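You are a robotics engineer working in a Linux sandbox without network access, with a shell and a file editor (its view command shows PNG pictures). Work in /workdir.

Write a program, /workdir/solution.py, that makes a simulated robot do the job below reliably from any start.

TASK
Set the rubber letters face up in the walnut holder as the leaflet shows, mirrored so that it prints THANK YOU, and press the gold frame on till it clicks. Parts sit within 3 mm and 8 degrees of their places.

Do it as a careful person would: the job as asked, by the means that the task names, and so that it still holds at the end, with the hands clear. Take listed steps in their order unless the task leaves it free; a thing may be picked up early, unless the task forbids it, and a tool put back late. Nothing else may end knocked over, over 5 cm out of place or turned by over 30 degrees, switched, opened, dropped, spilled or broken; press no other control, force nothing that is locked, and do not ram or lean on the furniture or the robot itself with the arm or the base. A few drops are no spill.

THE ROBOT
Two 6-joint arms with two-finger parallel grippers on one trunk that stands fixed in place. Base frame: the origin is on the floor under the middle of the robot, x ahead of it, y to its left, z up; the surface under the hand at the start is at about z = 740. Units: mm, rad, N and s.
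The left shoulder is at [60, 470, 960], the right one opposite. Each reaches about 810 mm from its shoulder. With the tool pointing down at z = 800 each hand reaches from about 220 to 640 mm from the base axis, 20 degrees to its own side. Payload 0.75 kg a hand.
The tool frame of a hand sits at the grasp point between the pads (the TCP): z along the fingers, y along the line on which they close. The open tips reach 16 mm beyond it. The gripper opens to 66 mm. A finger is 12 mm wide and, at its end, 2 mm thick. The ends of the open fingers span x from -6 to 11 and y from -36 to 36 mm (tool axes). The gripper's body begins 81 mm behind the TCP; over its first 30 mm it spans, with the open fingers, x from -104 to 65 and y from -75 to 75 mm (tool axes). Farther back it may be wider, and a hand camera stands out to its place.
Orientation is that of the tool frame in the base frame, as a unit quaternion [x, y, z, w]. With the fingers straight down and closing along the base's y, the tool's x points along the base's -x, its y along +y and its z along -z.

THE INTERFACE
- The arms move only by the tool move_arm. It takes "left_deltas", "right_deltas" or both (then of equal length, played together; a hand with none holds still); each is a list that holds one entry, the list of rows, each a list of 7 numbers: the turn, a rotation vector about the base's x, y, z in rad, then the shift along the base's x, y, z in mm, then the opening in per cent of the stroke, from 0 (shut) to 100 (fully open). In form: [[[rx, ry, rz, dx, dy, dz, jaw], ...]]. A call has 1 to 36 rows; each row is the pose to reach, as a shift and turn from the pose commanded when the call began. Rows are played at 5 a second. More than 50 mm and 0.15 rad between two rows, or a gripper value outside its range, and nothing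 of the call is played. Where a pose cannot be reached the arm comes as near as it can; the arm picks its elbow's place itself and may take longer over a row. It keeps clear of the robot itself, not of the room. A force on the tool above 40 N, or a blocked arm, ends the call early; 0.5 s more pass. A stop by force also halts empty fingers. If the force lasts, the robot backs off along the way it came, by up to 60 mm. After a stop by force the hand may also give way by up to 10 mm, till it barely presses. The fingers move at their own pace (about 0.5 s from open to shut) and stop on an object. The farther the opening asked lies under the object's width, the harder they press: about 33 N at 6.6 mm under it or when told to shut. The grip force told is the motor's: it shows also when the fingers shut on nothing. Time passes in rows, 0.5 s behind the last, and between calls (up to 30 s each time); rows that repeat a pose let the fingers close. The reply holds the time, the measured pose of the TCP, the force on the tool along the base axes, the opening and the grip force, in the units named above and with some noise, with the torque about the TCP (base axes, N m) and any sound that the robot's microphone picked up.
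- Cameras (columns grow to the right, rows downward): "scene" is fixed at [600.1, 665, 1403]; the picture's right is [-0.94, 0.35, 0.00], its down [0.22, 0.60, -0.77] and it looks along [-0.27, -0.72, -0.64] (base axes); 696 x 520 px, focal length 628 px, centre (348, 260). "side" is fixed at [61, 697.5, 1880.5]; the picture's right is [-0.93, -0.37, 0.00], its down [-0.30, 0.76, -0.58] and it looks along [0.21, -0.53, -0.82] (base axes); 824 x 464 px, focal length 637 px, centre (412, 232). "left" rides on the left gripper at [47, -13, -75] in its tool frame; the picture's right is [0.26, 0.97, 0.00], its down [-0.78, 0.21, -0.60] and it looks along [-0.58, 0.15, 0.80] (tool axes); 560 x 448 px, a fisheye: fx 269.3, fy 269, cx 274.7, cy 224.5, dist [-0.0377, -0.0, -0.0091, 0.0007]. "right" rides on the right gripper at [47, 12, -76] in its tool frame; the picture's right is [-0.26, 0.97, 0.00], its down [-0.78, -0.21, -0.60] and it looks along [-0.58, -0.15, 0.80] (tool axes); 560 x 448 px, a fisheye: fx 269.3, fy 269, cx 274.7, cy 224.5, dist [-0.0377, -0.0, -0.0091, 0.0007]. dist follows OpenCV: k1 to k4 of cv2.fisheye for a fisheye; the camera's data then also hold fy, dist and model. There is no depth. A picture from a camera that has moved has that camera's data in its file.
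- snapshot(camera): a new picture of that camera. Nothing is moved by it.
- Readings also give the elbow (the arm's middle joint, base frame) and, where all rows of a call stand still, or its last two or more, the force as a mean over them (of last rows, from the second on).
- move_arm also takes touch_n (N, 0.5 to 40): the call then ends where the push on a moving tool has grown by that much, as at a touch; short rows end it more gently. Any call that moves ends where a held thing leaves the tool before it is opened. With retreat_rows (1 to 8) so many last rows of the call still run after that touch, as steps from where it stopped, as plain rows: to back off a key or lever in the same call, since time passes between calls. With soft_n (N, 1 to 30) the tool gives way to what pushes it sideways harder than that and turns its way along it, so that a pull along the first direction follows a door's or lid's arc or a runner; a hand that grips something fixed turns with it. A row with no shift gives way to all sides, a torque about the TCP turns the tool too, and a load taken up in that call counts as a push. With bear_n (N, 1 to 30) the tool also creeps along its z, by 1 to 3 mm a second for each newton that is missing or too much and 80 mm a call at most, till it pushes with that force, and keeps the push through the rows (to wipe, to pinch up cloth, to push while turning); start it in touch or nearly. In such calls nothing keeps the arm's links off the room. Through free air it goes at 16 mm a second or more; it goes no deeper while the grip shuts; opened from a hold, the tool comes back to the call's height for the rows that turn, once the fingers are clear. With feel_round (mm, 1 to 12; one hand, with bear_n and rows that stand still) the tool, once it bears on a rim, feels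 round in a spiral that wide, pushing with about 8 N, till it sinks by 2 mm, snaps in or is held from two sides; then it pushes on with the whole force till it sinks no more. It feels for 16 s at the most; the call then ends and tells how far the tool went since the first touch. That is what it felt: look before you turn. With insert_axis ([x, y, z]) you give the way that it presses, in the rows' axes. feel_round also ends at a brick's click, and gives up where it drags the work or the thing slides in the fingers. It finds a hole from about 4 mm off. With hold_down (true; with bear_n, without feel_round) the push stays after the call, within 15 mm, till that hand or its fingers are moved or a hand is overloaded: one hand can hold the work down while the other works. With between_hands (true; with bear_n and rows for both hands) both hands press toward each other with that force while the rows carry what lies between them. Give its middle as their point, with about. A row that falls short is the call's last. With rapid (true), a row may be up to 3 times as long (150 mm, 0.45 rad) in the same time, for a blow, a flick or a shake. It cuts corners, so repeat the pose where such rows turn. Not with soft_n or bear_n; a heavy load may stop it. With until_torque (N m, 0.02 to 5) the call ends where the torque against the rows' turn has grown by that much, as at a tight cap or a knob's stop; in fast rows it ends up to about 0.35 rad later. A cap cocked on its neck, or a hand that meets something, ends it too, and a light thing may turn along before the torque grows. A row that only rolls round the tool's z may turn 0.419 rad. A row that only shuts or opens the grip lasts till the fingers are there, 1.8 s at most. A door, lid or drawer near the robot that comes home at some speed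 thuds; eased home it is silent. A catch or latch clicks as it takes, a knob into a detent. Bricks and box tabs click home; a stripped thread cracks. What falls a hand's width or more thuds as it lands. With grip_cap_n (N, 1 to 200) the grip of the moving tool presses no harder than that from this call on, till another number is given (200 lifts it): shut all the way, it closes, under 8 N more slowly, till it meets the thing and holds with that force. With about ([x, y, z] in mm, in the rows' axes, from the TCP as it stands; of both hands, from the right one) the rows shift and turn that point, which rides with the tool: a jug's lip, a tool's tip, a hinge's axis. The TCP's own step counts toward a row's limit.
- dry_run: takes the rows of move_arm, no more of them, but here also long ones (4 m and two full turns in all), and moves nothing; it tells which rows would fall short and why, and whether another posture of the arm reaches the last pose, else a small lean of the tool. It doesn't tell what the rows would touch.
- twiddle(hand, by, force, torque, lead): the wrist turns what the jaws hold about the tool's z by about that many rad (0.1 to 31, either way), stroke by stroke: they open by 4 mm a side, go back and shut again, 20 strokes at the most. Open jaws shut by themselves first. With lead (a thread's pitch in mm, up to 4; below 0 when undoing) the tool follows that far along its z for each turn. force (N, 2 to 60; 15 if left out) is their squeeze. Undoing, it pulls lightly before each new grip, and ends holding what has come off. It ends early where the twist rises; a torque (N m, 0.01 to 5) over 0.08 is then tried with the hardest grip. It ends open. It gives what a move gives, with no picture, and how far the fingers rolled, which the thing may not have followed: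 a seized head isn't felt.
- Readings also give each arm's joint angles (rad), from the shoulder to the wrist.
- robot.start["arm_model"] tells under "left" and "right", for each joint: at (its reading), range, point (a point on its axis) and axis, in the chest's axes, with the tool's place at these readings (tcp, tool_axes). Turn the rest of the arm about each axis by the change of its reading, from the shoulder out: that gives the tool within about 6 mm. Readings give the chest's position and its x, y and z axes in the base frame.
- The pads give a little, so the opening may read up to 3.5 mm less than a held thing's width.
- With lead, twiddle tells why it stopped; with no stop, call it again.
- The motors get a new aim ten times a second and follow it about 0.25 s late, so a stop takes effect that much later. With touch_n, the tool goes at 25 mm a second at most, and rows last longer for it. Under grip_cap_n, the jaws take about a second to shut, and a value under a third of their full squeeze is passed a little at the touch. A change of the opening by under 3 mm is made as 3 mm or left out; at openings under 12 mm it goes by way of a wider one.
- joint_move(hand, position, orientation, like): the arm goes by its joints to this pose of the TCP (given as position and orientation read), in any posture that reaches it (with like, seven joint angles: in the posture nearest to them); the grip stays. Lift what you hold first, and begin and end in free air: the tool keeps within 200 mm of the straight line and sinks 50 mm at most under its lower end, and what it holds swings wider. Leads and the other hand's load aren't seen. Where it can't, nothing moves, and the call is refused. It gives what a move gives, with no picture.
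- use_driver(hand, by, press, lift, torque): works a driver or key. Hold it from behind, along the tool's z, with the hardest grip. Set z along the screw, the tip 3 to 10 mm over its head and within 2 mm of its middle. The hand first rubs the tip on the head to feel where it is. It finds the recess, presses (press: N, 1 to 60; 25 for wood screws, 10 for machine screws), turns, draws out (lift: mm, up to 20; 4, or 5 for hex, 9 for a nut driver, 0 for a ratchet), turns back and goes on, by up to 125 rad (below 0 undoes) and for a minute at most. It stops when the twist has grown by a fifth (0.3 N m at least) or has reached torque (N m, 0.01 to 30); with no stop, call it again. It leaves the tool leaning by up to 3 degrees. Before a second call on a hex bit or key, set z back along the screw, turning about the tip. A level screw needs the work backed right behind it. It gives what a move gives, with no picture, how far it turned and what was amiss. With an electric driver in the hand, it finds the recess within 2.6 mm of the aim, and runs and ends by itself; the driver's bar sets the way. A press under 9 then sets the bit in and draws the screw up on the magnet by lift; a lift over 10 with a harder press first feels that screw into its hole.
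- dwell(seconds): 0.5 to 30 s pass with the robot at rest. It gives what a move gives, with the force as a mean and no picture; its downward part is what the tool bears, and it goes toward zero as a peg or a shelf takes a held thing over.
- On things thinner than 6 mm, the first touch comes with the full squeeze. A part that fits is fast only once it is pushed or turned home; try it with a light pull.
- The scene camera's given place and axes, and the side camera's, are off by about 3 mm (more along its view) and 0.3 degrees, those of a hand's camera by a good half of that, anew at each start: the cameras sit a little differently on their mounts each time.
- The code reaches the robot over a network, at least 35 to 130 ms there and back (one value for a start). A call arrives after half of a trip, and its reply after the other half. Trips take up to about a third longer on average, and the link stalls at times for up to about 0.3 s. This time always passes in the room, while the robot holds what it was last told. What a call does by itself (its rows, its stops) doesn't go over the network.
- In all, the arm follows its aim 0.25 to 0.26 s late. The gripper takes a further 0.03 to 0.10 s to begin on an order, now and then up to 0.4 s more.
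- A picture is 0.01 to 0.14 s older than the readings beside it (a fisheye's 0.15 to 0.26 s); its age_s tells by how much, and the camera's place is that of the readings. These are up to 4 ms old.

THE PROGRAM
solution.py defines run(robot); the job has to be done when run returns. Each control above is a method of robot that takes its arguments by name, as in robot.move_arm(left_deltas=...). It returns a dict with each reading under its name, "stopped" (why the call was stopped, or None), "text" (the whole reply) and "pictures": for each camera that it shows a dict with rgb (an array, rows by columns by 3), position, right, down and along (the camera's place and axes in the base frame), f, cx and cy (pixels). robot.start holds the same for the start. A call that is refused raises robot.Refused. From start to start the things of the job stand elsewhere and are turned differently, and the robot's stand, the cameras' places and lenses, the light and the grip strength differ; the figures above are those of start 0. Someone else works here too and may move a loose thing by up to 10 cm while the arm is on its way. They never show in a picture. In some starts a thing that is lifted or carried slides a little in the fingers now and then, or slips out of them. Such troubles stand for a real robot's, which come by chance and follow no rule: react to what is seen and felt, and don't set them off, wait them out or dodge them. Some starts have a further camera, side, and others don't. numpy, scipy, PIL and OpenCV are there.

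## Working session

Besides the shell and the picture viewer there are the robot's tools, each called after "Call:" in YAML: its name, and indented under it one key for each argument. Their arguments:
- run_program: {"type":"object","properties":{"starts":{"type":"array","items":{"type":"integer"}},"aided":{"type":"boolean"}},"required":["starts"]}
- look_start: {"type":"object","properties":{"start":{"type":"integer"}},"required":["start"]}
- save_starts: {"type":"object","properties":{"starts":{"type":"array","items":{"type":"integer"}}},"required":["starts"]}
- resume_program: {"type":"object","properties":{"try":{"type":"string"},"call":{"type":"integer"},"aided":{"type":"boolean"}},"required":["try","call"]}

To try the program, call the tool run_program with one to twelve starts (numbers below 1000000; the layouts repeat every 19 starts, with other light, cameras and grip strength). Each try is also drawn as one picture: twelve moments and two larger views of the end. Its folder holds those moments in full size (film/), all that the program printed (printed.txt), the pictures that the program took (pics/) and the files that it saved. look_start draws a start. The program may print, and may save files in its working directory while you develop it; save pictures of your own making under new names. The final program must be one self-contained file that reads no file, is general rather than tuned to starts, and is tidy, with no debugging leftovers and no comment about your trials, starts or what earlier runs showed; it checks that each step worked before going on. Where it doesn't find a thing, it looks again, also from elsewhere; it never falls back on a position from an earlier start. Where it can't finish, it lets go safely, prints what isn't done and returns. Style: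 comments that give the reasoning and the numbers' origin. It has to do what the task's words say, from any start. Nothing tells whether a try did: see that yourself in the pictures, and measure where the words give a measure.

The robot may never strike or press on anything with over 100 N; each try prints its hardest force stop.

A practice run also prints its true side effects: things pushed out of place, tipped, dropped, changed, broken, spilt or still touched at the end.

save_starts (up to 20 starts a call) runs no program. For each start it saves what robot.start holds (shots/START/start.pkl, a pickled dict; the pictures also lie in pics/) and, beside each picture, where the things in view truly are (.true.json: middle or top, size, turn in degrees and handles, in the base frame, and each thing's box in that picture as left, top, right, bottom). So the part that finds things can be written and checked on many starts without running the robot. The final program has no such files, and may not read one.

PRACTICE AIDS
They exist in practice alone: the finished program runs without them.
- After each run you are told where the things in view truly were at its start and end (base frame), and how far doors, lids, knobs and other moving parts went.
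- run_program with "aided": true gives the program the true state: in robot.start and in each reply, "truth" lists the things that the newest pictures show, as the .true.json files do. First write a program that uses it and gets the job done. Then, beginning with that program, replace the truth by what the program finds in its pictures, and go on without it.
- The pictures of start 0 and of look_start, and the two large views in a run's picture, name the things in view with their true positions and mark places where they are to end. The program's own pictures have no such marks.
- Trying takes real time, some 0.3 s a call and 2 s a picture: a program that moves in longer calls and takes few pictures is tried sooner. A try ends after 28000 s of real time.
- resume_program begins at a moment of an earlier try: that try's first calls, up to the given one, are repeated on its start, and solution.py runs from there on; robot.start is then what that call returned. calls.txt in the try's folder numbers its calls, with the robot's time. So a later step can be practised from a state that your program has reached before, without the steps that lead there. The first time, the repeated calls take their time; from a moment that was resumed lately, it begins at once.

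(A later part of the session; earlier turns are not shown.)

Call:
run_program:
  starts: [212,213,214,215,216,217,218,219,220,221,222,223]

```text
start 212: the program ran to its end; ended at 958 s after 467 calls; force stops 0; side effects: none; picture: runs/029_start212/film.png
truly, at the start (base frame, mm): letter t block middle [520.0, 286.0, 764.0], turned 140.0 degrees; letter h block middle [480.0, -273.0, 752.0], turned 166.0 degrees; letter a block middle [318.0, -119.0, 764.0], turned 55.0 degrees; letter n block middle [301.0, -1.0, 764.0], turned -123.0 degrees; letter k block middle [432.0, -145.0, 764.0], turned -9.0 degrees; maple leaf block middle [278.0, 238.0, 749.0], turned -30.0 degrees; letter y block middle [337.0, 158.0, 764.0], turned -94.0 degrees; letter o block middle [414.0, -214.0, 764.0], turned 136.0 degrees; letter u block middle [345.0, 230.0, 764.0], turned 122.0 degrees; gold retaining frame middle [505.0, 35.0, 757.0], turned -90.0 degrees; walnut stamp holder middle [420.0, 35.0, 765.0], turned -90.0 degrees; letter stamp board middle [420.0, 35.0, 749.0], turned -90.0 degrees; leaflet middle [684.0, -1.0, 873.0], turned -93.0 degrees; leaf-stamped t-shirt middle [448.0, -406.0, 770.0], its own corners (two of the hem, then the upper outer ends) [[467.0, -358.0, 742.0], [462.0, -423.0, 741.0], [465.0, -490.0, 741.0], [409.0, -344.0, 741.0]], the middle of its top edge [437.0, -459.0, 767.0], 21% lying open
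truly, at the end (base frame, mm): letter t block middle [421.0, -57.0, 782.0], turned -90.0 degrees; letter h block middle [421.0, -34.0, 782.0], turned -90.0 degrees; letter a block middle [421.0, -11.0, 782.0], turned -90.0 degrees; letter n block middle [421.0, 12.0, 782.0], turned 90.0 degrees; letter k block middle [421.0, 34.0, 782.0], turned -90.0 degrees; maple leaf block middle [421.0, 57.0, 782.0], turned -90.0 degrees; letter y block middle [420.0, 80.0, 782.0], turned -90.0 degrees; letter o block middle [420.0, 103.0, 782.0], turned 90.0 degrees; letter u block middle [420.0, 126.0, 782.0], turned -90.0 degrees; gold retaining frame middle [421.0, 34.0, 780.0], turned -90.0 degrees; leaf-stamped t-shirt middle [448.0, -406.0, 770.0], its own corners (two of the hem, then the upper outer ends) [[467.0, -358.0, 742.0], [462.0, -423.0, 741.0], [465.0, -490.0, 741.0], [409.0, -344.0, 741.0]], the middle of its top edge [437.0, -459.0, 767.0], 21% lying open; folded yellow t-shirt middle [410.0, -711.0, 750.0], turned -91.0 degrees; walnut stamp holder middle [421.0, 34.0, 765.0], turned -90.0 degrees; letter stamp board middle [420.0, 35.0, 749.0], turned -90.0 degrees
Looking again: the frame is not where it was.
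Looking again: what was held does not show in the hand.
The stamp is set and closed.

start 213: the program ran to its end; ended at 559 s after 289 calls; force stops 0; side effects: none; picture: runs/029_start213/film.png
truly, at the start (base frame, mm): letter t block middle [307.0, 117.0, 764.0], turned 6.0 degrees; letter h block middle [302.0, -304.0, 764.0], turned -46.0 degrees; letter a block middle [427.0, -232.0, 764.0], turned -34.0 degrees; letter n block middle [309.0, 232.0, 749.0], turned -50.0 degrees; letter k block middle [398.0, -319.0, 764.0], turned 110.0 degrees; maple leaf block middle [490.0, 94.0, 764.0], turned -30.0 degrees; letter y block middle [400.0, 98.0, 764.0], turned -103.0 degrees; letter o block middle [327.0, -199.0, 764.0], turned -54.0 degrees; letter u block middle [401.0, 202.0, 764.0], turned 152.0 degrees; gold retaining frame middle [505.0, -65.0, 757.0], turned -90.0 degrees; walnut stamp holder middle [420.0, -65.0, 765.0], turned -90.0 degrees; letter stamp board middle [420.0, -65.0, 749.0], turned -90.0 degrees; leaflet middle [662.0, -134.0, 873.0], turned -92.0 degrees
truly, at the end (base frame, mm): letter t block middle [420.0, -157.0, 782.0], turned -90.0 degrees; letter h block middle [420.0, -134.0, 782.0], turned -90.0 degrees; letter a block middle [419.0, -111.0, 782.0], turned -90.0 degrees; letter n block middle [420.0, -88.0, 782.0], turned 90.0 degrees; letter k block middle [419.0, -65.0, 782.0], turned -90.0 degrees; maple leaf block middle [419.0, -42.0, 782.0], turned -90.0 degrees; letter y block middle [419.0, -19.0, 782.0], turned -90.0 degrees; letter o block middle [419.0, 4.0, 782.0], turned 90.0 degrees; letter u block middle [419.0, 27.0, 782.0], turned -90.0 degrees; gold retaining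 frame middle [420.0, -65.0, 780.0], turned -90.0 degrees; leaf-stamped t-shirt middle [448.0, -506.0, 770.0], its own corners (two of the hem, then the upper outer ends) [[467.0, -458.0, 742.0], [462.0, -523.0, 741.0], [465.0, -590.0, 741.0], [409.0, -444.0, 741.0]], the middle of its top edge [437.0, -559.0, 767.0], 21% lying open; walnut stamp holder middle [420.0, -65.0, 765.0], turned -90.0 degrees; letter stamp board middle [420.0, -65.0, 749.0], turned -90.0 degrees
The stamp is set and closed.

start 214: the program ran to its end; ended at 671 s after 347 calls; force stops 0; side effects: none; picture: runs/029_start214/film.png
truly, at the start (base frame, mm): letter t block middle [536.0, 131.0, 764.0], turned 33.0 degrees; letter h block middle [413.0, -329.0, 764.0], turned -169.0 degrees; letter a block middle [358.0, -370.0, 764.0], turned -43.0 degrees; letter n block middle [479.0, 9.0, 764.0], turned 139.0 degrees; letter k block middle [472.0, -380.0, 764.0], turned 82.0 degrees; maple leaf block middle [440.0, 79.0, 764.0], turned 52.0 degrees; letter y block middle [430.0, 34.0, 764.0], turned -88.0 degrees; letter o block middle [303.0, -253.0, 764.0], turned -17.0 degrees; letter u block middle [261.0, 153.0, 752.0], turned -65.0 degrees; gold retaining frame middle [508.0, -149.0, 757.0], turned 96.0 degrees; walnut stamp holder middle [420.0, -115.0, 765.0], turned -90.0 degrees; letter stamp board middle [420.0, -115.0, 749.0], turned -90.0 degrees; leaf-stamped t-shirt middle [448.0, -556.0, 770.0], its own corners (two of the hem, then the upper outer ends) [[467.0, -508.0, 742.0], [462.0, -573.0, 741.0], [465.0, -640.0, 741.0], [409.0, -494.0, 741.0]], the middle of its top edge [437.0, -609.0, 767.0], 21% lying open; leaflet middle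 [684.0, -124.0, 873.0], turned -87.0 degrees
truly, at the end (base frame, mm): letter t block middle [420.0, -207.0, 782.0], turned -90.0 degrees; letter h block middle [420.0, -184.0, 782.0], turned -90.0 degrees; letter a block middle [420.0, -161.0, 782.0], turned -90.0 degrees; letter n block middle [420.0, -138.0, 782.0], turned 90.0 degrees; letter k block middle [420.0, -115.0, 782.0], turned -90.0 degrees; maple leaf block middle [420.0, -92.0, 782.0], turned -90.0 degrees; letter y block middle [420.0, -69.0, 782.0], turned -90.0 degrees; letter o block middle [420.0, -46.0, 782.0], turned -90.0 degrees; letter u block middle [420.0, -23.0, 782.0], turned -90.0 degrees; gold retaining frame middle [420.0, -115.0, 780.0], turned 90.0 degrees; leaf-stamped t-shirt middle [448.0, -556.0, 770.0], its own corners (two of the hem, then the upper outer ends) [[467.0, -508.0, 742.0], [462.0, -573.0, 741.0], [465.0, -640.0, 741.0], [409.0, -494.0, 741.0]], the middle of its top edge [437.0, -609.0, 767.0], 21% lying open; walnut stamp holder middle [420.0, -115.0, 765.0], turned -90.0 degrees; letter stamp board middle [420.0, -115.0, 749.0], turned -90.0 degrees
Looking again: the right arm was stopped (stopped in row 6 (right hand): the held thing left the tool; the commanded pose is now the measured one).
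The stamp is set and closed.

start 215: the program ran to its end; ended at 817 s after 374 calls; force stops 0; side effects: none; picture: runs/029_start215/film.png
truly, at the start (base frame, mm): letter t block middle [502.0, 301.0, 764.0], turned 166.0 degrees; letter h block middle [314.0, -188.0, 764.0], turned -113.0 degrees; letter a block middle [469.0, -134.0, 764.0], turned 159.0 degrees; letter n block middle [346.0, 8.0, 764.0], turned 74.0 degrees; letter k block middle [318.0, -281.0, 754.0], turned 180.0 degrees; maple leaf block middle [326.0, 298.0, 764.0], turned 61.0 degrees; letter y block middle [351.0, 81.0, 764.0], turned -18.0 degrees; letter o block middle [415.0, -232.0, 764.0], turned -136.0 degrees; letter u block middle [530.0, 257.0, 764.0], turned 7.0 degrees; gold retaining frame middle [505.0, 35.0, 757.0], turned -90.0 degrees; walnut stamp holder middle [420.0, 35.0, 765.0], turned -90.0 degrees; letter stamp board middle [420.0, 35.0, 749.0], turned -90.0 degrees; leaflet middle [685.0, -26.0, 873.0], turned -92.0 degrees; leaf-stamped t-shirt middle [448.0, -406.0, 770.0], its own corners (two of the hem, then the upper outer ends) [[467.0, -358.0, 742.0], [462.0, -423.0, 741.0], [465.0, -490.0, 741.0], [409.0, -344.0, 741.0]], the middle of its top edge [437.0, -459.0, 767.0], 21% lying open
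truly, at the end (base frame, mm): letter t block middle [420.0, -58.0, 782.0], turned -90.0 degrees; letter h block middle [420.0, -34.0, 782.0], turned -90.0 degrees; letter a block middle [420.0, -12.0, 782.0], turned -90.0 degrees; letter n block middle [420.0, 12.0, 782.0], turned -90.0 degrees; letter k block middle [420.0, 34.0, 782.0], turned -90.0 degrees; maple leaf block middle [420.0, 57.0, 782.0], turned -90.0 degrees; letter y block middle [420.0, 81.0, 782.0], turned -90.0 degrees; letter o block middle [420.0, 103.0, 782.0], turned 90.0 degrees; letter u block middle [420.0, 127.0, 782.0], turned -90.0 degrees; gold retaining frame middle [420.0, 35.0, 780.0], turned -90.0 degrees; leaf-stamped t-shirt middle [448.0, -406.0, 770.0], its own corners (two of the hem, then the upper outer ends) [[467.0, -358.0, 742.0], [462.0, -423.0, 741.0], [465.0, -490.0, 741.0], [409.0, -344.0, 741.0]], the middle of its top edge [437.0, -459.0, 767.0], 21% lying open; folded yellow t-shirt middle [410.0, -710.0, 750.0], turned -91.0 degrees; walnut stamp holder middle [420.0, 35.0, 765.0], turned -90.0 degrees; letter stamp board middle [420.0, 35.0, 749.0], turned -90.0 degrees
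Looking again: a block is not where it was.
Looking again: what was held does not show in the hand.
The stamp is set and closed.

start 216: the program ran to its end; ended at 617 s after 322 calls; force stops 0; side effects: none; picture: runs/029_start216/film.png
truly, at the start (base frame, mm): letter t block middle [486.0, 266.0, 764.0], turned 25.0 degrees; letter h block middle [470.0, -142.0, 764.0], turned -21.0 degrees; letter a block middle [449.0, -271.0, 749.0], turned -149.0 degrees; letter n block middle [332.0, 287.0, 764.0], turned 103.0 degrees; letter k block middle [287.0, -221.0, 764.0], turned 132.0 degrees; maple leaf block middle [269.0, 302.0, 764.0], turned -54.0 degrees; letter y block middle [291.0, 149.0, 764.0], turned -179.0 degrees; letter o block middle [348.0, -170.0, 764.0], turned -154.0 degrees; letter u block middle [407.0, 257.0, 764.0], turned 144.0 degrees; gold retaining frame middle [455.0, 35.0, 757.0], turned -90.0 degrees; walnut stamp holder middle [370.0, 35.0, 765.0], turned -90.0 degrees; letter stamp board middle [370.0, 35.0, 749.0], turned -90.0 degrees; leaflet middle [623.0, -37.0, 873.0], turned -84.0 degrees; leaf-stamped t-shirt middle [398.0, -406.0, 770.0], its own corners (two of the hem, then the upper outer ends) [[417.0, -358.0, 742.0], [412.0, -423.0, 741.0], [415.0, -490.0, 741.0], [359.0, -344.0, 741.0]], the middle of its top edge [387.0, -459.0, 767.0], 21% lying open
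truly, at the end (base frame, mm): letter t block middle [370.0, -58.0, 782.0], turned -90.0 degrees; letter h block middle [369.0, -35.0, 782.0], turned -90.0 degrees; letter a block middle [369.0, -12.0, 782.0], turned -90.0 degrees; letter n block middle [369.0, 11.0, 782.0], turned 90.0 degrees; letter k block middle [369.0, 34.0, 782.0], turned -90.0 degrees; maple leaf block middle [370.0, 58.0, 782.0], turned -90.0 degrees; letter y block middle [370.0, 81.0, 782.0], turned -90.0 degrees; letter o block middle [369.0, 103.0, 782.0], turned 90.0 degrees; letter u block middle [370.0, 126.0, 782.0], turned -90.0 degrees; gold retaining frame middle [370.0, 34.0, 780.0], turned -90.0 degrees; leaf-stamped t-shirt middle [398.0, -406.0, 770.0], its own corners (two of the hem, then the upper outer ends) [[417.0, -358.0, 742.0], [412.0, -423.0, 741.0], [415.0, -490.0, 741.0], [359.0, -344.0, 741.0]], the middle of its top edge [387.0, -459.0, 767.0], 21% lying open; folded yellow t-shirt middle [360.0, -711.0, 750.0], turned -91.0 degrees; walnut stamp holder middle [370.0, 34.0, 765.0], turned -90.0 degrees; letter stamp board middle [370.0, 35.0, 749.0], turned -90.0 degrees
Looking again: a block is not where it was.
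The stamp is set and closed.

start 217: the program ran to its end; ended at 1051 s after 465 calls; force stops 0; side effects: none; picture: runs/029_start217/film.png
truly, at the start (base frame, mm): letter t block middle [365.0, -94.0, 764.0], turned -171.0 degrees; letter h block middle [581.0, -267.0, 764.0], turned -24.0 degrees; letter a block middle [411.0, -232.0, 764.0], turned 92.0 degrees; letter n block middle [364.0, -162.0, 764.0], turned -148.0 degrees; letter k block middle [410.0, -414.0, 749.0], turned 27.0 degrees; maple leaf block middle [472.0, 192.0, 752.0], turned -153.0 degrees; letter y block middle [438.0, 74.0, 764.0], turned 116.0 degrees; letter o block middle [472.0, -342.0, 764.0], turned 156.0 degrees; letter u block middle [420.0, 127.0, 764.0], turned 27.0 degrees; gold retaining frame middle [555.0, -115.0, 757.0], turned -90.0 degrees; walnut stamp holder middle [470.0, -115.0, 765.0], turned -90.0 degrees; letter stamp board middle [470.0, -115.0, 749.0], turned -90.0 degrees; leaf-stamped t-shirt middle [498.0, -556.0, 770.0], its own corners (two of the hem, then the upper outer ends) [[517.0, -508.0, 742.0], [512.0, -573.0, 741.0], [515.0, -640.0, 741.0], [459.0, -494.0, 741.0]], the middle of its top edge [487.0, -609.0, 767.0], 21% lying open
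truly, at the end (base frame, mm): letter t block middle [470.0, -207.0, 782.0], turned -90.0 degrees; letter h block middle [470.0, -184.0, 782.0], turned -90.0 degrees; letter a block middle [470.0, -160.0, 782.0], turned -90.0 degrees; letter n block middle [470.0, -137.0, 782.0], turned 90.0 degrees; letter k block middle [470.0, -115.0, 782.0], turned -90.0 degrees; maple leaf block middle [470.0, -92.0, 782.0], turned -90.0 degrees; letter y block middle [470.0, -68.0, 782.0], turned -90.0 degrees; letter o block middle [470.0, -46.0, 782.0], turned 90.0 degrees; letter u block middle [470.0, -23.0, 782.0], turned -90.0 degrees; gold retaining frame middle [470.0, -114.0, 780.0], turned -90.0 degrees; leaf-stamped t-shirt middle [498.0, -556.0, 770.0], its own corners (two of the hem, then the upper outer ends) [[517.0, -508.0, 742.0], [512.0, -573.0, 741.0], [515.0, -640.0, 741.0], [459.0, -494.0, 741.0]], the middle of its top edge [487.0, -609.0, 767.0], 21% lying open; walnut stamp holder middle [470.0, -114.0, 765.0], turned -90.0 degrees; letter stamp board middle [470.0, -115.0, 749.0], turned -90.0 degrees
truly, parts that move: door lever turns from 0 (shut) to 40 (open) degrees: -0 at the start, -0 to -0 on the way, -0 at the end
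Looking again: a block does not show.
Looking again: a block is not where it was.
Looking again: the frame is nowhere to be seen.
The stamp is set and closed.

start 218: the program ran to its end; ended at 491 s after 272 calls; force stops 0; side effects: none; picture: runs/029_start218/film.png
truly, at the start (base frame, mm): letter t block middle [460.0, 126.0, 764.0], turned 38.0 degrees; letter h block middle [428.0, -274.0, 764.0], turned -78.0 degrees; letter a block middle [306.0, -271.0, 764.0], turned -105.0 degrees; letter n block middle [385.0, 233.0, 752.0], turned -13.0 degrees; letter k block middle [327.0, -202.0, 764.0], turned 149.0 degrees; maple leaf block middle [348.0, -123.0, 764.0], turned 23.0 degrees; letter y block middle [337.0, -33.0, 764.0], turned 65.0 degrees; letter o block middle [526.0, -269.0, 764.0], turned -84.0 degrees; letter u block middle [321.0, 113.0, 764.0], turned -126.0 degrees; gold retaining frame middle [505.0, -65.0, 757.0], turned -90.0 degrees; walnut stamp holder middle [420.0, -65.0, 765.0], turned -90.0 degrees; letter stamp board middle [420.0, -65.0, 749.0], turned -90.0 degrees; leaf-stamped t-shirt middle [448.0, -506.0, 770.0], its own corners (two of the hem, then the upper outer ends) [[467.0, -458.0, 742.0], [462.0, -523.0, 741.0], [465.0, -590.0, 741.0], [409.0, -444.0, 741.0]], the middle of its top edge [437.0, -559.0, 767.0], 21% lying open; leaflet middle [686.0, -141.0, 873.0], turned -84.0 degrees
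truly, at the end (base frame, mm): letter t block middle [419.0, -157.0, 782.0], turned -89.0 degrees; letter h block middle [420.0, -135.0, 782.0], turned -90.0 degrees; letter a block middle [420.0, -112.0, 782.0], turned -89.0 degrees; letter n block middle [419.0, -89.0, 782.0], turned -90.0 degrees; letter k block middle [419.0, -66.0, 782.0], turned -90.0 degrees; maple leaf block middle [419.0, -42.0, 782.0], turned -90.0 degrees; letter y block middle [420.0, -20.0, 782.0], turned -90.0 degrees; letter o block middle [419.0, 3.0, 782.0], turned -91.0 degrees; letter u block middle [419.0, 26.0, 782.0], turned -90.0 degrees; gold retaining frame middle [419.0, -65.0, 780.0], turned -90.0 degrees; leaf-stamped t-shirt middle [448.0, -506.0, 770.0], its own corners (two of the hem, then the upper outer ends) [[467.0, -458.0, 742.0], [462.0, -523.0, 741.0], [465.0, -590.0, 741.0], [409.0, -444.0, 741.0]], the middle of its top edge [437.0, -559.0, 767.0], 21% lying open; walnut stamp holder middle [419.0, -65.0, 765.0], turned -90.0 degrees; letter stamp board middle [420.0, -65.0, 749.0], turned -90.0 degrees
The stamp is set and closed.

start 219: the program ran to its end; ended at 796 s after 387 calls; force stops 0; side effects: none; picture: runs/029_start219/film.png
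truly, at the start (base frame, mm): letter t block middle [318.0, 209.0, 764.0], turned -78.0 degrees; letter h block middle [493.0, -303.0, 749.0], turned -125.0 degrees; letter a block middle [405.0, -190.0, 764.0], turned -75.0 degrees; letter n block middle [371.0, 182.0, 764.0], turned -131.0 degrees; letter k block middle [348.0, -143.0, 764.0], turned 15.0 degrees; maple leaf block middle [435.0, 176.0, 764.0], turned 102.0 degrees; letter y block middle [373.0, 130.0, 764.0], turned 33.0 degrees; letter o block middle [303.0, -267.0, 764.0], turned 31.0 degrees; letter u block middle [277.0, 176.0, 749.0], turned -6.0 degrees; gold retaining frame middle [505.0, -15.0, 757.0], turned -90.0 degrees; walnut stamp holder middle [420.0, -15.0, 765.0], turned -90.0 degrees; letter stamp board middle [420.0, -15.0, 749.0], turned -90.0 degrees; leaflet middle [690.0, 0.0, 873.0], turned -87.0 degrees; leaf-stamped t-shirt middle [448.0, -456.0, 770.0], its own corners (two of the hem, then the upper outer ends) [[467.0, -408.0, 742.0], [462.0, -473.0, 741.0], [465.0, -540.0, 741.0], [409.0, -394.0, 741.0]], the middle of its top edge [437.0, -509.0, 767.0], 21% lying open
truly, at the end (base frame, mm): letter t block middle [421.0, -107.0, 782.0], turned -90.0 degrees; letter h block middle [421.0, -84.0, 782.0], turned -90.0 degrees; letter a block middle [420.0, -61.0, 782.0], turned -90.0 degrees; letter n block middle [421.0, -38.0, 782.0], turned -90.0 degrees; letter k block middle [421.0, -15.0, 782.0], turned -89.0 degrees; maple leaf block middle [421.0, 8.0, 782.0], turned -90.0 degrees; letter y block middle [421.0, 31.0, 782.0], turned -90.0 degrees; letter o block middle [421.0, 54.0, 782.0], turned -90.0 degrees; letter u block middle [421.0, 77.0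, 782.0], turned -90.0 degrees; gold retaining frame middle [421.0, -15.0, 780.0], turned -90.0 degrees; leaf-stamped t-shirt middle [448.0, -456.0, 770.0], its own corners (two of the hem, then the upper outer ends) [[467.0, -408.0, 742.0], [462.0, -473.0, 741.0], [465.0, -540.0, 741.0], [409.0, -394.0, 741.0]], the middle of its top edge [437.0, -509.0, 767.0], 21% lying open
Looking again: the left arm was stopped (a row fell short).
The stamp is set and closed.

start 220: the program ran to its end; ended at 557 s after 292 calls; force stops 0; side effects: none; picture: runs/029_start220/film.png
truly, at the start (base frame, mm): letter t block middle [279.0, 173.0, 764.0], turned 30.0 degrees; letter h block middle [471.0, -272.0, 749.0], turned 26.0 degrees; letter a block middle [459.0, -121.0, 764.0], turned 34.0 degrees; letter n block middle [276.0, 277.0, 764.0], turned 138.0 degrees; letter k block middle [278.0, -162.0, 764.0], turned 56.0 degrees; maple leaf block middle [292.0, 15.0, 764.0], turned 153.0 degrees; letter y block middle [363.0, 205.0, 764.0], turned -175.0 degrees; letter o block middle [309.0, -89.0, 764.0], turned 1.0 degrees; letter u block middle [506.0, 292.0, 754.0], turned -58.0 degrees; gold retaining frame middle [455.0, 35.0, 757.0], turned -90.0 degrees; walnut stamp holder middle [370.0, 35.0, 765.0], turned -90.0 degrees; letter stamp board middle [370.0, 35.0, 749.0], turned -90.0 degrees; leaflet middle [644.0, -51.0, 873.0], turned -93.0 degrees; leaf-stamped t-shirt middle [398.0, -406.0, 770.0], its own corners (two of the hem, then the upper outer ends) [[417.0, -358.0, 742.0], [412.0, -423.0, 741.0], [415.0, -490.0, 741.0], [359.0, -344.0, 741.0]], the middle of its top edge [387.0, -459.0, 767.0], 21% lying open
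truly, at the end (base frame, mm): letter t block middle [370.0, -57.0, 782.0], turned -90.0 degrees; letter h block middle [370.0, -34.0, 782.0], turned -90.0 degrees; letter a block middle [370.0, -11.0, 782.0], turned -90.0 degrees; letter n block middle [369.0, 12.0, 782.0], turned -90.0 degrees; letter k block middle [369.0, 35.0, 782.0], turned -90.0 degrees; maple leaf block middle [369.0, 58.0, 782.0], turned -90.0 degrees; letter y block middle [369.0, 81.0, 782.0], turned -90.0 degrees; letter o block middle [369.0, 104.0, 782.0], turned -90.0 degrees; letter u block middle [369.0, 127.0, 782.0], turned -91.0 degrees; gold retaining frame middle [370.0, 35.0, 780.0], turned -90.0 degrees; leaf-stamped t-shirt middle [398.0, -406.0, 770.0], its own corners (two of the hem, then the upper outer ends) [[417.0, -358.0, 742.0], [412.0, -423.0, 741.0], [415.0, -490.0, 741.0], [359.0, -344.0, 741.0]], the middle of its top edge [387.0, -459.0, 767.0], 21% lying open; folded yellow t-shirt middle [360.0, -711.0, 750.0], turned -91.0 degrees; walnut stamp holder middle [370.0, 35.0, 765.0], turned -90.0 degrees; letter stamp board middle [370.0, 35.0, 749.0], turned -90.0 degrees
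truly, parts that move: door lever turns from 0 (shut) to 40 (open) degrees: -0 at the start, -0 to -0 on the way, -0 at the end
The stamp is set and closed.

start 221: the program ran to its end; ended at 444 s after 260 calls; force stops 0; side effects: none; picture: runs/029_start221/film.png
truly, at the start (base frame, mm): letter t block middle [535.0, 139.0, 764.0], turned 72.0 degrees; letter h block middle [404.0, -310.0, 764.0], turned 95.0 degrees; letter a block middle [400.0, -259.0, 764.0], turned 82.0 degrees; letter n block middle [330.0, -55.0, 764.0], turned -55.0 degrees; letter k block middle [306.0, -223.0, 764.0], turned -130.0 degrees; maple leaf block middle [308.0, 105.0, 764.0], turned 176.0 degrees; letter y block middle [424.0, 74.0, 764.0], turned -147.0 degrees; letter o block middle [453.0, -252.0, 764.0], turned -58.0 degrees; letter u block middle [308.0, 187.0, 764.0], turned 61.0 degrees; gold retaining frame middle [505.0, -65.0, 757.0], turned -90.0 degrees; walnut stamp holder middle [420.0, -65.0, 765.0], turned -90.0 degrees; letter stamp board middle [420.0, -65.0, 749.0], turned -90.0 degrees; leaflet middle [660.0, -137.0, 873.0], turned -88.0 degrees; leaf-stamped t-shirt middle [448.0, -506.0, 770.0], its own corners (two of the hem, then the upper outer ends) [[467.0, -458.0, 742.0], [462.0, -523.0, 741.0], [465.0, -590.0, 741.0], [409.0, -444.0, 741.0]], the middle of its top edge [437.0, -559.0, 767.0], 21% lying open
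truly, at the end (base frame, mm): letter t block middle [419.0, -156.0, 782.0], turned -90.0 degrees; letter h block middle [420.0, -134.0, 782.0], turned -90.0 degrees; letter a block middle [420.0, -110.0, 782.0], turned -90.0 degrees; letter n block middle [419.0, -87.0, 782.0], turned 90.0 degrees; letter k block middle [420.0, -64.0, 782.0], turned -90.0 degrees; maple leaf block middle [419.0, -41.0, 782.0], turned -90.0 degrees; letter y block middle [420.0, -18.0, 782.0], turned -90.0 degrees; letter o block middle [419.0, 5.0, 782.0], turned -90.0 degrees; letter u block middle [420.0, 28.0, 782.0], turned -90.0 degrees; gold retaining frame middle [420.0, -64.0, 780.0], turned -90.0 degrees; leaf-stamped t-shirt middle [448.0, -506.0, 770.0], its own corners (two of the hem, then the upper outer ends) [[467.0, -458.0, 742.0], [462.0, -523.0, 741.0], [465.0, -590.0, 741.0], [409.0, -444.0, 741.0]], the middle of its top edge [437.0, -559.0, 767.0], 21% lying open; walnut stamp holder middle [420.0, -64.0, 765.0], turned -90.0 degrees; letter stamp board middle [420.0, -65.0, 749.0], turned -90.0 degrees
The stamp is set and closed.

start 222: the program ran to its end; ended at 515 s after 289 calls; force stops 0; side effects: none; picture: runs/029_start222/film.png
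truly, at the start (base frame, mm): letter t block middle [267.0, 127.0, 752.0], turned -93.0 degrees; letter h block middle [351.0, -144.0, 764.0], turned -54.0 degrees; letter a block middle [533.0, -234.0, 764.0], turned -153.0 degrees; letter n block middle [512.0, 173.0, 764.0], turned -52.0 degrees; letter k block middle [445.0, -248.0, 764.0], turned -3.0 degrees; maple leaf block middle [441.0, 186.0, 764.0], turned 122.0 degrees; letter y block middle [338.0, 68.0, 764.0], turned -155.0 degrees; letter o block middle [422.0, -159.0, 764.0], turned 45.0 degrees; letter u block middle [439.0, 249.0, 764.0], turned 116.0 degrees; gold retaining frame middle [505.0, -15.0, 757.0], turned -90.0 degrees; walnut stamp holder middle [420.0, -15.0, 765.0], turned -90.0 degrees; letter stamp board middle [420.0, -15.0, 749.0], turned -90.0 degrees; leaf-stamped t-shirt middle [448.0, -456.0, 770.0], its own corners (two of the hem, then the upper outer ends) [[467.0, -408.0, 742.0], [462.0, -473.0, 741.0], [465.0, -540.0, 741.0], [409.0, -394.0, 741.0]], the middle of its top edge [437.0, -509.0, 767.0], 21% lying open; leaflet middle [671.0, 26.0, 873.0], turned -93.0 degrees
truly, at the end (base frame, mm): letter t block middle [419.0, -107.0, 782.0], turned -90.0 degrees; letter h block middle [420.0, -84.0, 782.0], turned -90.0 degrees; letter a block middle [420.0, -61.0, 782.0], turned -90.0 degrees; letter n block middle [420.0, -39.0, 782.0], turned -90.0 degrees; letter k block middle [420.0, -15.0, 782.0], turned -90.0 degrees; maple leaf block middle [420.0, 7.0, 782.0], turned -90.0 degrees; letter y block middle [419.0, 31.0, 782.0], turned -90.0 degrees; letter o block middle [419.0, 54.0, 782.0], turned -90.0 degrees; letter u block middle [420.0, 77.0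, 782.0], turned -90.0 degrees; gold retaining frame middle [420.0, -15.0, 780.0], turned -90.0 degrees; leaf-stamped t-shirt middle [448.0, -456.0, 770.0], its own corners (two of the hem, then the upper outer ends) [[467.0, -408.0, 742.0], [462.0, -473.0, 741.0], [465.0, -540.0, 741.0], [409.0, -394.0, 741.0]], the middle of its top edge [437.0, -509.0, 767.0], 21% lying open
The stamp is set and closed.

start 223: the program ran to its end; ended at 723 s after 351 calls; force stops 0; side effects: none; picture: runs/029_start223/film.png
truly, at the start (base frame, mm): letter t block middle [556.0, 263.0, 749.0], turned 27.0 degrees; letter h block middle [368.0, -203.0, 764.0], turned 88.0 degrees; letter a block middle [515.0, -179.0, 764.0], turned 70.0 degrees; letter n block middle [552.0, 308.0, 754.0], turned -156.0 degrees; letter k block middle [302.0, -259.0, 749.0], turned -125.0 degrees; maple leaf block middle [316.0, 301.0, 764.0], turned -141.0 degrees; letter y block middle [357.0, 157.0, 764.0], turned 10.0 degrees; letter o block middle [413.0, -202.0, 764.0], turned 66.0 degrees; letter u block middle [304.0, 157.0, 764.0], turned 7.0 degrees; gold retaining frame middle [505.0, 35.0, 757.0], turned -90.0 degrees; walnut stamp holder middle [420.0, 35.0, 765.0], turned -90.0 degrees; letter stamp board middle [420.0, 35.0, 749.0], turned -90.0 degrees; leaf-stamped t-shirt middle [448.0, -406.0, 770.0], its own corners (two of the hem, then the upper outer ends) [[467.0, -358.0, 742.0], [462.0, -423.0, 741.0], [465.0, -490.0, 741.0], [409.0, -344.0, 741.0]], the middle of its top edge [437.0, -459.0, 767.0], 21% lying open; leaflet middle [697.0, 34.0, 873.0], turned -89.0 degrees
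truly, at the end (base frame, mm): letter t block middle [420.0, -57.0, 782.0], turned -90.0 degrees; letter h block middle [420.0, -35.0, 782.0], turned -90.0 degrees; letter a block middle [420.0, -12.0, 782.0], turned -91.0 degrees; letter n block middle [420.0, 12.0, 782.0], turned 90.0 degrees; letter k block middle [420.0, 35.0, 782.0], turned -91.0 degrees; maple leaf block middle [420.0, 57.0, 782.0], turned -90.0 degrees; letter y block middle [420.0, 81.0, 782.0], turned -90.0 degrees; letter o block middle [420.0, 103.0, 782.0], turned -90.0 degrees; letter u block middle [420.0, 126.0, 782.0], turned -90.0 degrees; gold retaining frame middle [420.0, 34.0, 780.0], turned -90.0 degrees; leaf-stamped t-shirt middle [448.0, -406.0, 770.0], its own corners (two of the hem, then the upper outer ends) [[467.0, -358.0, 742.0], [462.0, -423.0, 741.0], [465.0, -490.0, 741.0], [409.0, -344.0, 741.0]], the middle of its top edge [437.0, -459.0, 767.0], 21% lying open; folded yellow t-shirt middle [410.0, -711.0, 750.0], turned -91.0 degrees; walnut stamp holder middle [420.0, 34.0, 765.0], turned -90.0 degrees; letter stamp board middle [420.0, 35.0, 749.0], turned -90.0 degrees
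truly, parts that move: door lever turns from 0 (shut) to 40 (open) degrees: -0 at the start, -0 to -0 on the way, -0 at the end
Looking again: the left arm was stopped (a row fell short).
The stamp is set and closed.
```

View /workdir/runs/029_start212/film.png

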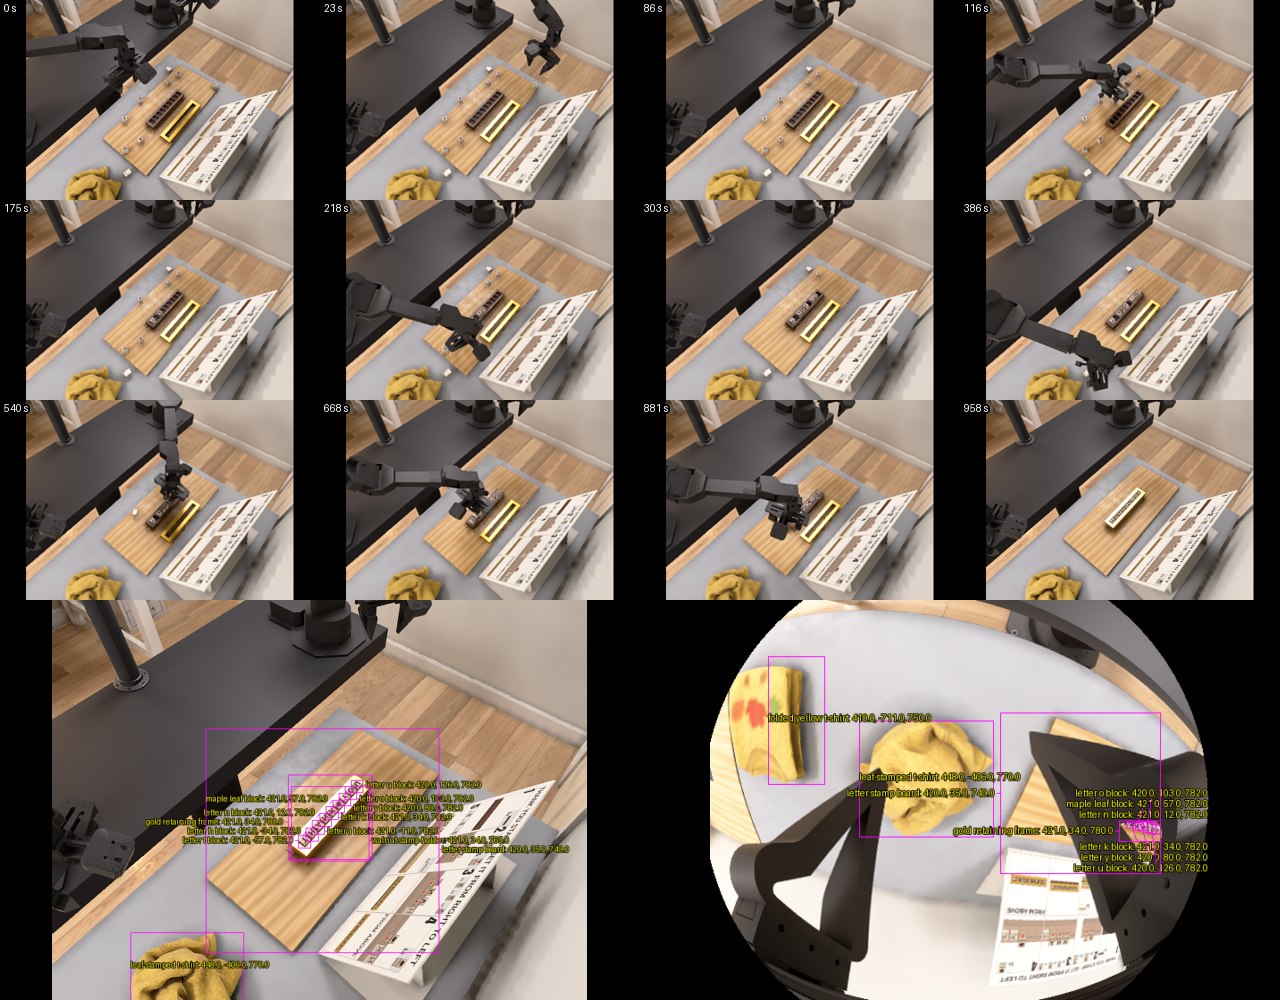

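```bash
cd /workdir/runs; for s in 212 214 215 216 217 219 223; do echo "== $s"; cat 029_start$s/printed.txt; ls 029_start$s; ls 029_start$s/pics | wc -l; done 2>&1 | head -90; head -12 029_start212/calls.txt | cut -c1-220; cat /workdir/dev/data.py
```

```text
== 212
Looking again: the frame is not where it was.
Looking again: what was held does not show in the hand.
The stamp is set and closed.
calls.txt
film
film.png
pics
printed.txt
solution.py
252
== 214
Looking again: the right arm was stopped (stopped in row 6 (right hand): the held thing left the tool; the commanded pose is now the measured one).
The stamp is set and closed.
calls.txt
film
film.png
pics
printed.txt
solution.py
190
== 215
Looking again: a block is not where it was.
Looking again: what was held does not show in the hand.
The stamp is set and closed.
calls.txt
film
film.png
pics
printed.txt
solution.py
216
== 216
Looking again: a block is not where it was.
The stamp is set and closed.
calls.txt
film
film.png
pics
printed.txt
solution.py
180
== 217
Looking again: a block does not show.
Looking again: a block is not where it was.
Looking again: the frame is nowhere to be seen.
The stamp is set and closed.
calls.txt
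film
film.png
pics
printed.txt
solution.py
280
== 219
Looking again: the left arm was stopped (a row fell short).
The stamp is set and closed.
calls.txt
film
film.png
pics
printed.txt
solution.py
222
== 223
Looking again: the left arm was stopped (a row fell short).
The stamp is set and closed.
calls.txt
film
film.png
pics
printed.txt
solution.py
196
1 0.1 s snapshot
2 1.4 s snapshot
3 1.6 s snapshot
4 1.8 s snapshot
5 2.1 s snapshot
6 3.1 s joint_move
7 6.9 s move_arm
8 7.7 s joint_move
9 11.3 s move_arm
10 11.4 s snapshot
11 17.6 s move_arm
12 17.7 s snapshot
from core import *
import pickle,glob,json
np.set_printoptions(precision=2, suppress=True, linewidth=170)
def picture(d,n,cam):
    f=f'{d}/pics/{n:03d}_{cam}'; p=json.load(open(f+'.json')); p['rgb']=cv2.imread(f+'.png')[:,:,::-1]; return p
def folder(run,st): return glob.glob(f'/workdir/runs/{run}_start{st}*')[0] if not glob.glob(f'/workdir/runs/{run}_start{st}') else f'/workdir/runs/{run}_start{st}'
def getlog(run,st): return pickle.load(open(folder(run,st)+'/log.pkl','rb'))
def getview(run,st,n,log=None):
    looks=[e for e in log or getlog(run,st) if e[0]=='look']
    k=[e[1] for e in looks].index(n); e=looks[k]
    files=sorted(glob.glob(folder(run,st)+'/pics/*.png'),key=lambda f:int(f.split('/')[-1].split('_')[0]))
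    f=[f for f in files if f.endswith(('left.png','right.png'))][k-len(looks)]
    assert e[2] in f
    v=View(picture(folder(run,st),int(f.split('/')[-1].split('_')[0]),e[2]),e[3]); mask_fingers(v,e[4],e[5])
    v.n,v.hand,v.tool,v.width,v.placed,v.q,v.G,v.truth=n,e[2],e[4],e[5],e[6],e[7],e[8],e[9]
    sc=Scene(); sc.seated,sc.frame,sc.leaflet=e[10:13]; sc.blocks=[Block(T,l) for l,T in e[13]]; v.scene=sc
    return v
def load(run,st):
    log=pickle.load(open(f'/workdir/runs/{run}_start{st}/log.pkl','rb'))
    base=log[0][2]; L=[]
    for e in log:
        if e[0]=='look':
            v=View(e[3],e[4]); mask_fingers(v,e[5],e[6]); v.hand=e[1]; v.tag=e[2]; v.tool=e[5]; v.share=e[7]; v.truth=e[8]; v.st=st; v.base=base; L.append(v)
    return log,L
def crop(v,c,mm=26,size=200):
    u=v.project(np.array([c],float))[0]; k=size/2/(mm*v.lens.f[0]/norm(c-v.eye))
    M=np.array([[k,0,size/2-k*u[0]],[0,k,size/2-k*u[1]]])
    return cv2.warpAffine(v.rgb[:,:,::-1].astype(np.uint8),M,(size,size),flags=cv2.INTER_CUBIC),M
def full(v): return v.rgb[:,:,::-1].astype(np.uint8).copy(),np.eye(2,3)
def dots(imM,v,P,col=(0,0,255)):
    im,M=imM
    for u in v.project(P): cv2.circle(im,tuple(np.int32(M@[*u,1])),1,col,-1)
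    return imM
def sheet(ims,n,name='/tmp/t.png'):
    ims=list(ims)+[ims[0]*0]*(-len(ims)%n)
    cv2.imwrite(name,np.vstack([np.hstack(ims[k:k+n]) for k in range(0,len(ims),n)]))

def looks(run,st,a,b,log=None):
    log=log or getlog(run,st)
    return [getview(run,st,e[1],log) for e in log if e[0]=='look' and a<=e[1]<=b]
```

```bash
cd /workdir/runs; for s in 212 213 214 215 216 217 218 219 220 221 222 223; do echo "== $s"; awk '{ $1="";$2="";$3=""; print }' 029_start$s/calls.txt | cut -c1-110 | sort | uniq -c | sort -rn | head -6; done | head -70; ls 029_start212/pics | sort -n | tail -4; cat 029_start212/pics/$(ls 029_start212/pics | sort -n | grep json | tail -1) | head -c 700
```

```text
== 212
    343    move_arm
    122    snapshot
      2    joint_move
== 213
    214    move_arm
     73    snapshot
      2    joint_move
== 214
    253    move_arm
     91    snapshot
      3    joint_move
== 215
    268    move_arm
    104    snapshot
      2    joint_move
== 216
    234    move_arm
     86    snapshot
      2    joint_move
== 217
    327    move_arm
    136    snapshot
      2    joint_move
== 218
    200    move_arm
     70    snapshot
      2    joint_move
== 219
    277    move_arm
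    107    snapshot
      3    joint_move
== 220
    215    move_arm
     75    snapshot
      2    joint_move
== 221
    194    move_arm
     64    snapshot
      2    joint_move
== 222
    212    move_arm
     75    snapshot
      2    joint_move
== 223
    254    move_arm
     94    snapshot
      3    joint_move
510_left.json
510_left.png
513_right.json
513_right.png
{"position": [411.2, 21.5, 955.6], "right": [0.9632, 0.2676, -0.0275], "down": [0.2361, -0.7921, 0.5629], "along": [0.1287, -0.5487, -0.8261], "f": 269.3, "cx": 274.7, "cy": 224.5, "fy": 269.0, "dist": [-0.0377, -0.0, -0.0091, 0.0007], "model": "fisheye", "age_s": 0.192}
```

```bash
cd /workdir/dev && cat src/p4_arm.py
```

```text
# ---------------------------------------------------------------- the arms

# What stands between the readings and the true hand, with its likely size: an offset
# in each joint (the tool is 2 to 6 degrees off), sag per N m in four of them, a shift
# of the base against the board, and what the fingers leave unknown of the camera's seat.
ERROR_MEAN = np.r_[np.zeros(6), np.array([-0.15, -0.05, 0, 0]) * DEG, np.zeros(9)]
ERROR_SIZE = np.r_[np.array([1.5, 0.8, 1, 3.5, 2.2, 3.5, 0.1, 0.2, 0.3, 0.1]) * DEG,
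                   5, 5, 2, 1, 1, 1, np.full(3, 0.2 * DEG)]
UNMODELLED = spread(0.6, 0.15)      # the scatter of pictures about that model
YIELD = np.array([0, 2.9, 2.2, 5, 1.6, 0]) / 1000      # of each joint, in rad per N m


def lag(hand, q):
    """How far the joints rest beyond their aims, when going up and when going down:
    they droop under their load and trail by their friction. From the readings, in mrad."""
    load = gravity(hand, q)
    droop = np.array([0, 2.7, -1.8, 0, 0.3, 0]) + 1000 * YIELD * load
    friction = np.array([2.3, 8 + 1.73 * load[1], 6.7, 2, 3.5, 3.2])
    return (droop - friction) / 1000, (droop + friction) / 1000


class Trouble(Exception):
    """A step did not go as planned; the job looks again and goes on from there."""


def snapshot(robot, camera):
    return robot.snapshot(camera=camera)["pictures"][camera]


class Arm:
    """One arm. It learns from its camera where its hand truly is, and aims its
    joints beyond their goals by their friction, so that they come to rest on them."""

    def __init__(self, robot, hand, base):
        self.robot, self.hand = robot, hand
        self.begin_learning(base)
        self.aim = None
        self.jaw = STROKE
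        self.clicks = 0                 # how many this arm's moves have caused
        self.read(robot.start)
        self.raised = self.q
        if self.width < STROKE - 2:
            self.set_jaw(STROKE)
        self.mount = self.find_mount(snapshot(robot, hand))

    # ------------------------------------------------------------ where the hand is

    def begin_learning(self, base):
        """Starts from the bare readings, with the robot's base at this pose."""
        self.base = base
        self.errors, self.error_cov = ERROR_MEAN.copy(), np.diag(ERROR_SIZE ** 2)
        self.sightings = []
        self.rest = np.zeros(6)         # the step that the last picture added to the model

    def read(self, reply):
        """Takes in a reply. The joint angles come rounded, so the pose refines them."""
        hand = self.hand
        self.reply, self.width = reply, reply[hand + "_width"]
        self.clicks += bool(re.search("heard.*(snap|click)", reply["text"]))
        told = pose(Rotation.from_quat(reply[hand + "_orientation"]).as_matrix(),
                    reply[hand + "_position"])
        q = np.delete(reply[hand + "_joint angles"], 2) * SENSE[hand]
        T, points, axes = chain(hand, q)
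        weight = np.r_[14, 14, 14, 1400, 1400, 1400]       # one over each reading's noise
        A = jacobian(points, axes, T[:3, 3]) * weight[:, None]
        miss = step_between(T, told, T[:3, 3]) * weight
        self.q = q + np.linalg.solve(A.T @ A + 1000 ** 2 * np.eye(6), A.T @ miss)

    def find_mount(self, picture):
        """The camera's pose in the tool frame, set right by the fingers that it sees."""
        given = inv(chain(self.hand, self.q)[0]) @ camera_pose(picture)
        view, outline, cov = View(picture, given), finger_outline(self.width), spread(1.6, 0.2)
        fits = [fit_outline(view, lambda T, eye: outline, np.eye(4), view.eye, cov, (5, 3, 2))
                for _ in range(3)]
        return inv(max(fits, key=lambda fit: fit.share).T) @ given

    def model(self, q):
        """The tool's pose at the readings q, and its derivative by the errors."""
        errors, load = self.errors, gravity(self.hand, q)
        T, points, axes = chain(self.hand, q + errors[:6] + np.r_[0, errors[6:10], 0] * load)
        J = jacobian(points, axes, T[:3, 3])
        J = np.c_[J, J[:, 1:5] * load[1:5], np.eye(6, 3), np.kron(np.eye(2), T[:3, :3])]
        T = self.base @ shifted(T, errors[10:13]) @ pose(rot(errors[16:]), errors[13:16])
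        return T, np.kron(np.eye(2), self.base[:3, :3]) @ J

    @property
    def tool(self):
        T = self.model(self.q)[0]
        return moved(T, self.rest, T[:3, 3])

    def joints(self, tool):
        """The readings at which the tool truly has this pose."""
        errors = self.errors
        T = moved(tool, -self.rest, tool[:3, 3])
        T = inv(self.base) @ T @ inv(pose(rot(errors[16:]), errors[13:16]))
        q = joints_for(self.hand, shifted(T, -errors[10:13])) - errors[:6]
        return q - np.r_[0, errors[6:10], 0] * gravity(self.hand, q)

    def reaches(self, tool, spare=0.):
        q = self.joints(tool)
        return ((q > LOWEST + spare) & (q < HIGHEST - spare)).all() and not meets_bar(self.hand, q)

    def doubt(self):
        """Covariance of the tool's pose, about the TCP."""
        J = self.model(self.q)[1]
        return J @ self.error_cov @ J.T + 2 * UNMODELLED

    def learn(self, tool, info):
        """Adds a sighting of the tool's true pose and fits the errors to all of them
        anew, robustly, so that a picture that was misread does no lasting harm."""
        self.sightings.append((self.q, tool, np.linalg.solve(np.eye(6) + info @ UNMODELLED, info)))
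        for turn in range(4 if len(self.sightings) < 8 else 2):
            H = np.diag(ERROR_SIZE ** -2)
            pull = H @ (ERROR_MEAN - self.errors)
            for q, seen, weight in self.sightings:
                T, J = self.model(q)
                miss = step_between(T, seen, T[:3, 3])
                if len(self.sightings) >= 8 or turn > 1:
                    weight = weight / (1 + miss @ weight @ miss / 12)
                H, pull = H + J.T @ weight @ J, pull + J.T @ weight @ miss
            self.error_cov = np.linalg.inv(H)
            self.errors = self.errors + self.error_cov @ pull
        self.correct(tool)

    def correct(self, tool):
        """Takes this as the tool's true pose, for the moves up to the next picture."""
        T = self.model(self.q)[0]
        self.rest = step_between(T, tool, T[:3, 3])

    def view(self):
        """A picture from the hand's camera, placed by the model, with the fingers masked."""
        view = View(snapshot(self.robot, self.hand), self.tool @ self.mount)
        mask_fingers(view, self.tool, self.width)
        return view

    # ------------------------------------------------------------ moving

    def rebase(self):
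        """Rows count from the last command, which is unknown at the start and after a
        stop. A joint move to where the hand already is makes it known."""
        aim = self.q - lag(self.hand, self.q)[1]
        T = chain(self.hand, aim)[0]
        try:
            self.read(self.robot.joint_move(
                hand=self.hand, position=T[:3, 3].tolist(),
                orientation=Rotation.from_matrix(T[:3, :3]).as_quat().tolist(),
                like=list(self.reply[self.hand + "_joint angles"])))
            self.aim = aim
        except self.robot.Refused:
            self.aim = self.q           # a stop leaves the command at the measured pose

    def send(self, aims, **options):
        """Plays the joints' aims as rows, 36 to a call unless it would turn by over pi."""
        while aims:
            start, rows = chain(self.hand, self.aim)[0], []
            for aim in aims[:36]:
                step = step_between(start, chain(self.hand, aim)[0], start[:3, 3])
                rows.append([*step[3:].tolist(), *step[:3].tolist(), 100 * self.jaw / STROKE])
                if norm(step[3:]) > 2.8:
                    break
            self.read(self.robot.move_arm(**{self.hand + "_deltas": [rows]}, **options))
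            self.aim, aims = aim, aims[len(rows):]
            if self.reply["stopped"] or "short" in self.reply["text"]:
                self.aim = None
                raise Trouble(f"the {self.hand} arm was stopped "
                              f"({self.reply['stopped'] or 'a row fell short'})")

    def play(self, goals, hold=1):
        """Leads the readings through the goals, a row each, and holds the last for so
        many rows. A joint that is not to move keeps its aim."""
        if self.aim is None:
            self.rebase()
        aims, last, way = [self.aim], self.q, np.zeros(6, int)
        for goal in goals:
            going = np.abs(goal - last) > 4e-4
            way = np.where(going, np.sign(goal - last), way)
            last = np.where(going, goal, last)
            aim = np.where(going, goal - np.where(way > 0, *lag(self.hand, goal)), aims[-1])
            step = step_between(*(chain(self.hand, q)[0] for q in (aims[-1], aim)),
                                chain(self.hand, aim)[0][:3, 3])
            rows = int(max(norm(step[:3]) / 45, norm(step[3:]) / 0.14)) + 1   # a row's limits
            aims += list(np.linspace(aims[-1], aim, rows + 1)[1:])
        self.send(aims[1:] + aims[-1:] * hold)

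    def travel(self, corners, pace=28.):
        """Moves by straight lines in the joints, at most `pace` mm a row, easing in and
        out. A turn counts by the way of the hand's farthest part, 230 mm off."""
        length = [0.]
        for a, b in zip(corners, corners[1:]):
            T, points, axes = chain(self.hand, (a + b) / 2)
            step = jacobian(points, axes, T[:3, 3]) @ (b - a)
            length.append(length[-1] + max(norm(step[:3]), 230 * norm(step[3:]), 1e-3))
        rows = int(1.25 * length[-1] / pace) + 1
        speed = np.minimum(np.minimum(np.arange(rows), np.arange(rows)[::-1]) + 1, 3)
        along = np.cumsum(speed) / speed.sum() * length[-1]
        self.play(np.array([np.interp(along, length, q) for q in corners.T]).T)

    def line(self, tool, pace=15.):
        """Moves the tool along a straight line."""
        start = self.tool
        step = step_between(start, tool, start[:3, 3])
        parts = int(max(norm(step[:3]) / 15, norm(step[3:]) / 0.1)) + 1
        tools = [moved(start, step * (k + 1) / parts, start[:3, 3]) for k in range(parts)]
        self.travel(np.array([self.q] + [self.joints(T) for T in tools]), pace)

    def wrist_turn(self, point, shift, yaw=0.):
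        """The turn of the wrist alone that shifts a point of the tool sideways. The wrist
        has the least friction, and 1 mm costs it only 0.3 degrees of lean."""
        T, points, axes = chain(self.hand, self.q + self.errors[:6])
        J = jacobian(points, axes, apply(T, point))[:, 3:]
        wanted = np.r_[self.base[:3, :3].T @ [*shift[:2], 0], 0, 0, yaw]
        weight = np.array([1, 1, 0.1, 10, 10, 100])     # height and lean count little
        turn = np.linalg.lstsq(J * weight[:, None], wanted * weight, rcond=None)[0]
        return np.r_[0, 0, 0, turn]

    def trim(self, point, tool, length=0.):
        """By the wrist, brings a point of the tool over its place at this tool pose to
        0.25 mm, and as well the end of a load of this length. Such small turns fall
        about 0.25 mm short."""
        for _ in range(3):
            miss = step_between(self.tool, tool, apply(self.tool, point))
            if max(norm(miss[:2]), abs(miss[5]) * length) < 0.25:
                break
            shift = miss[:2] + 0.25 * unit(miss[:2])
            self.play([self.q + self.wrist_turn(point, shift, miss[5] * bool(length))], hold=0)

    def push(self, point, newtons):
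        """Bears down with a point of the tool that touches, then eases off. Each joint is
        aimed past its place by what it yields to that force, so the point stays put."""
        T, points, axes = chain(self.hand, self.q)
        torque = -newtons * jacobian(points, axes, apply(T, point))[2] / 1000
        shares = [*np.linspace(0, 1, 7)[1:], 1, 1, 1, 1, 0.5, 0]
        self.send([self.aim + share * YIELD * torque for share in shares])

    def set_jaw(self, width):
        """Opens or shuts the fingers and waits until they are at rest."""
        if self.aim is None:
            self.rebase()
        self.jaw = width
        for _ in range(4):
            before = self.width
            self.send([self.aim] * 2)
            if abs(self.width - width) < 1.5 or abs(self.width - before) < 0.4:
                break
```

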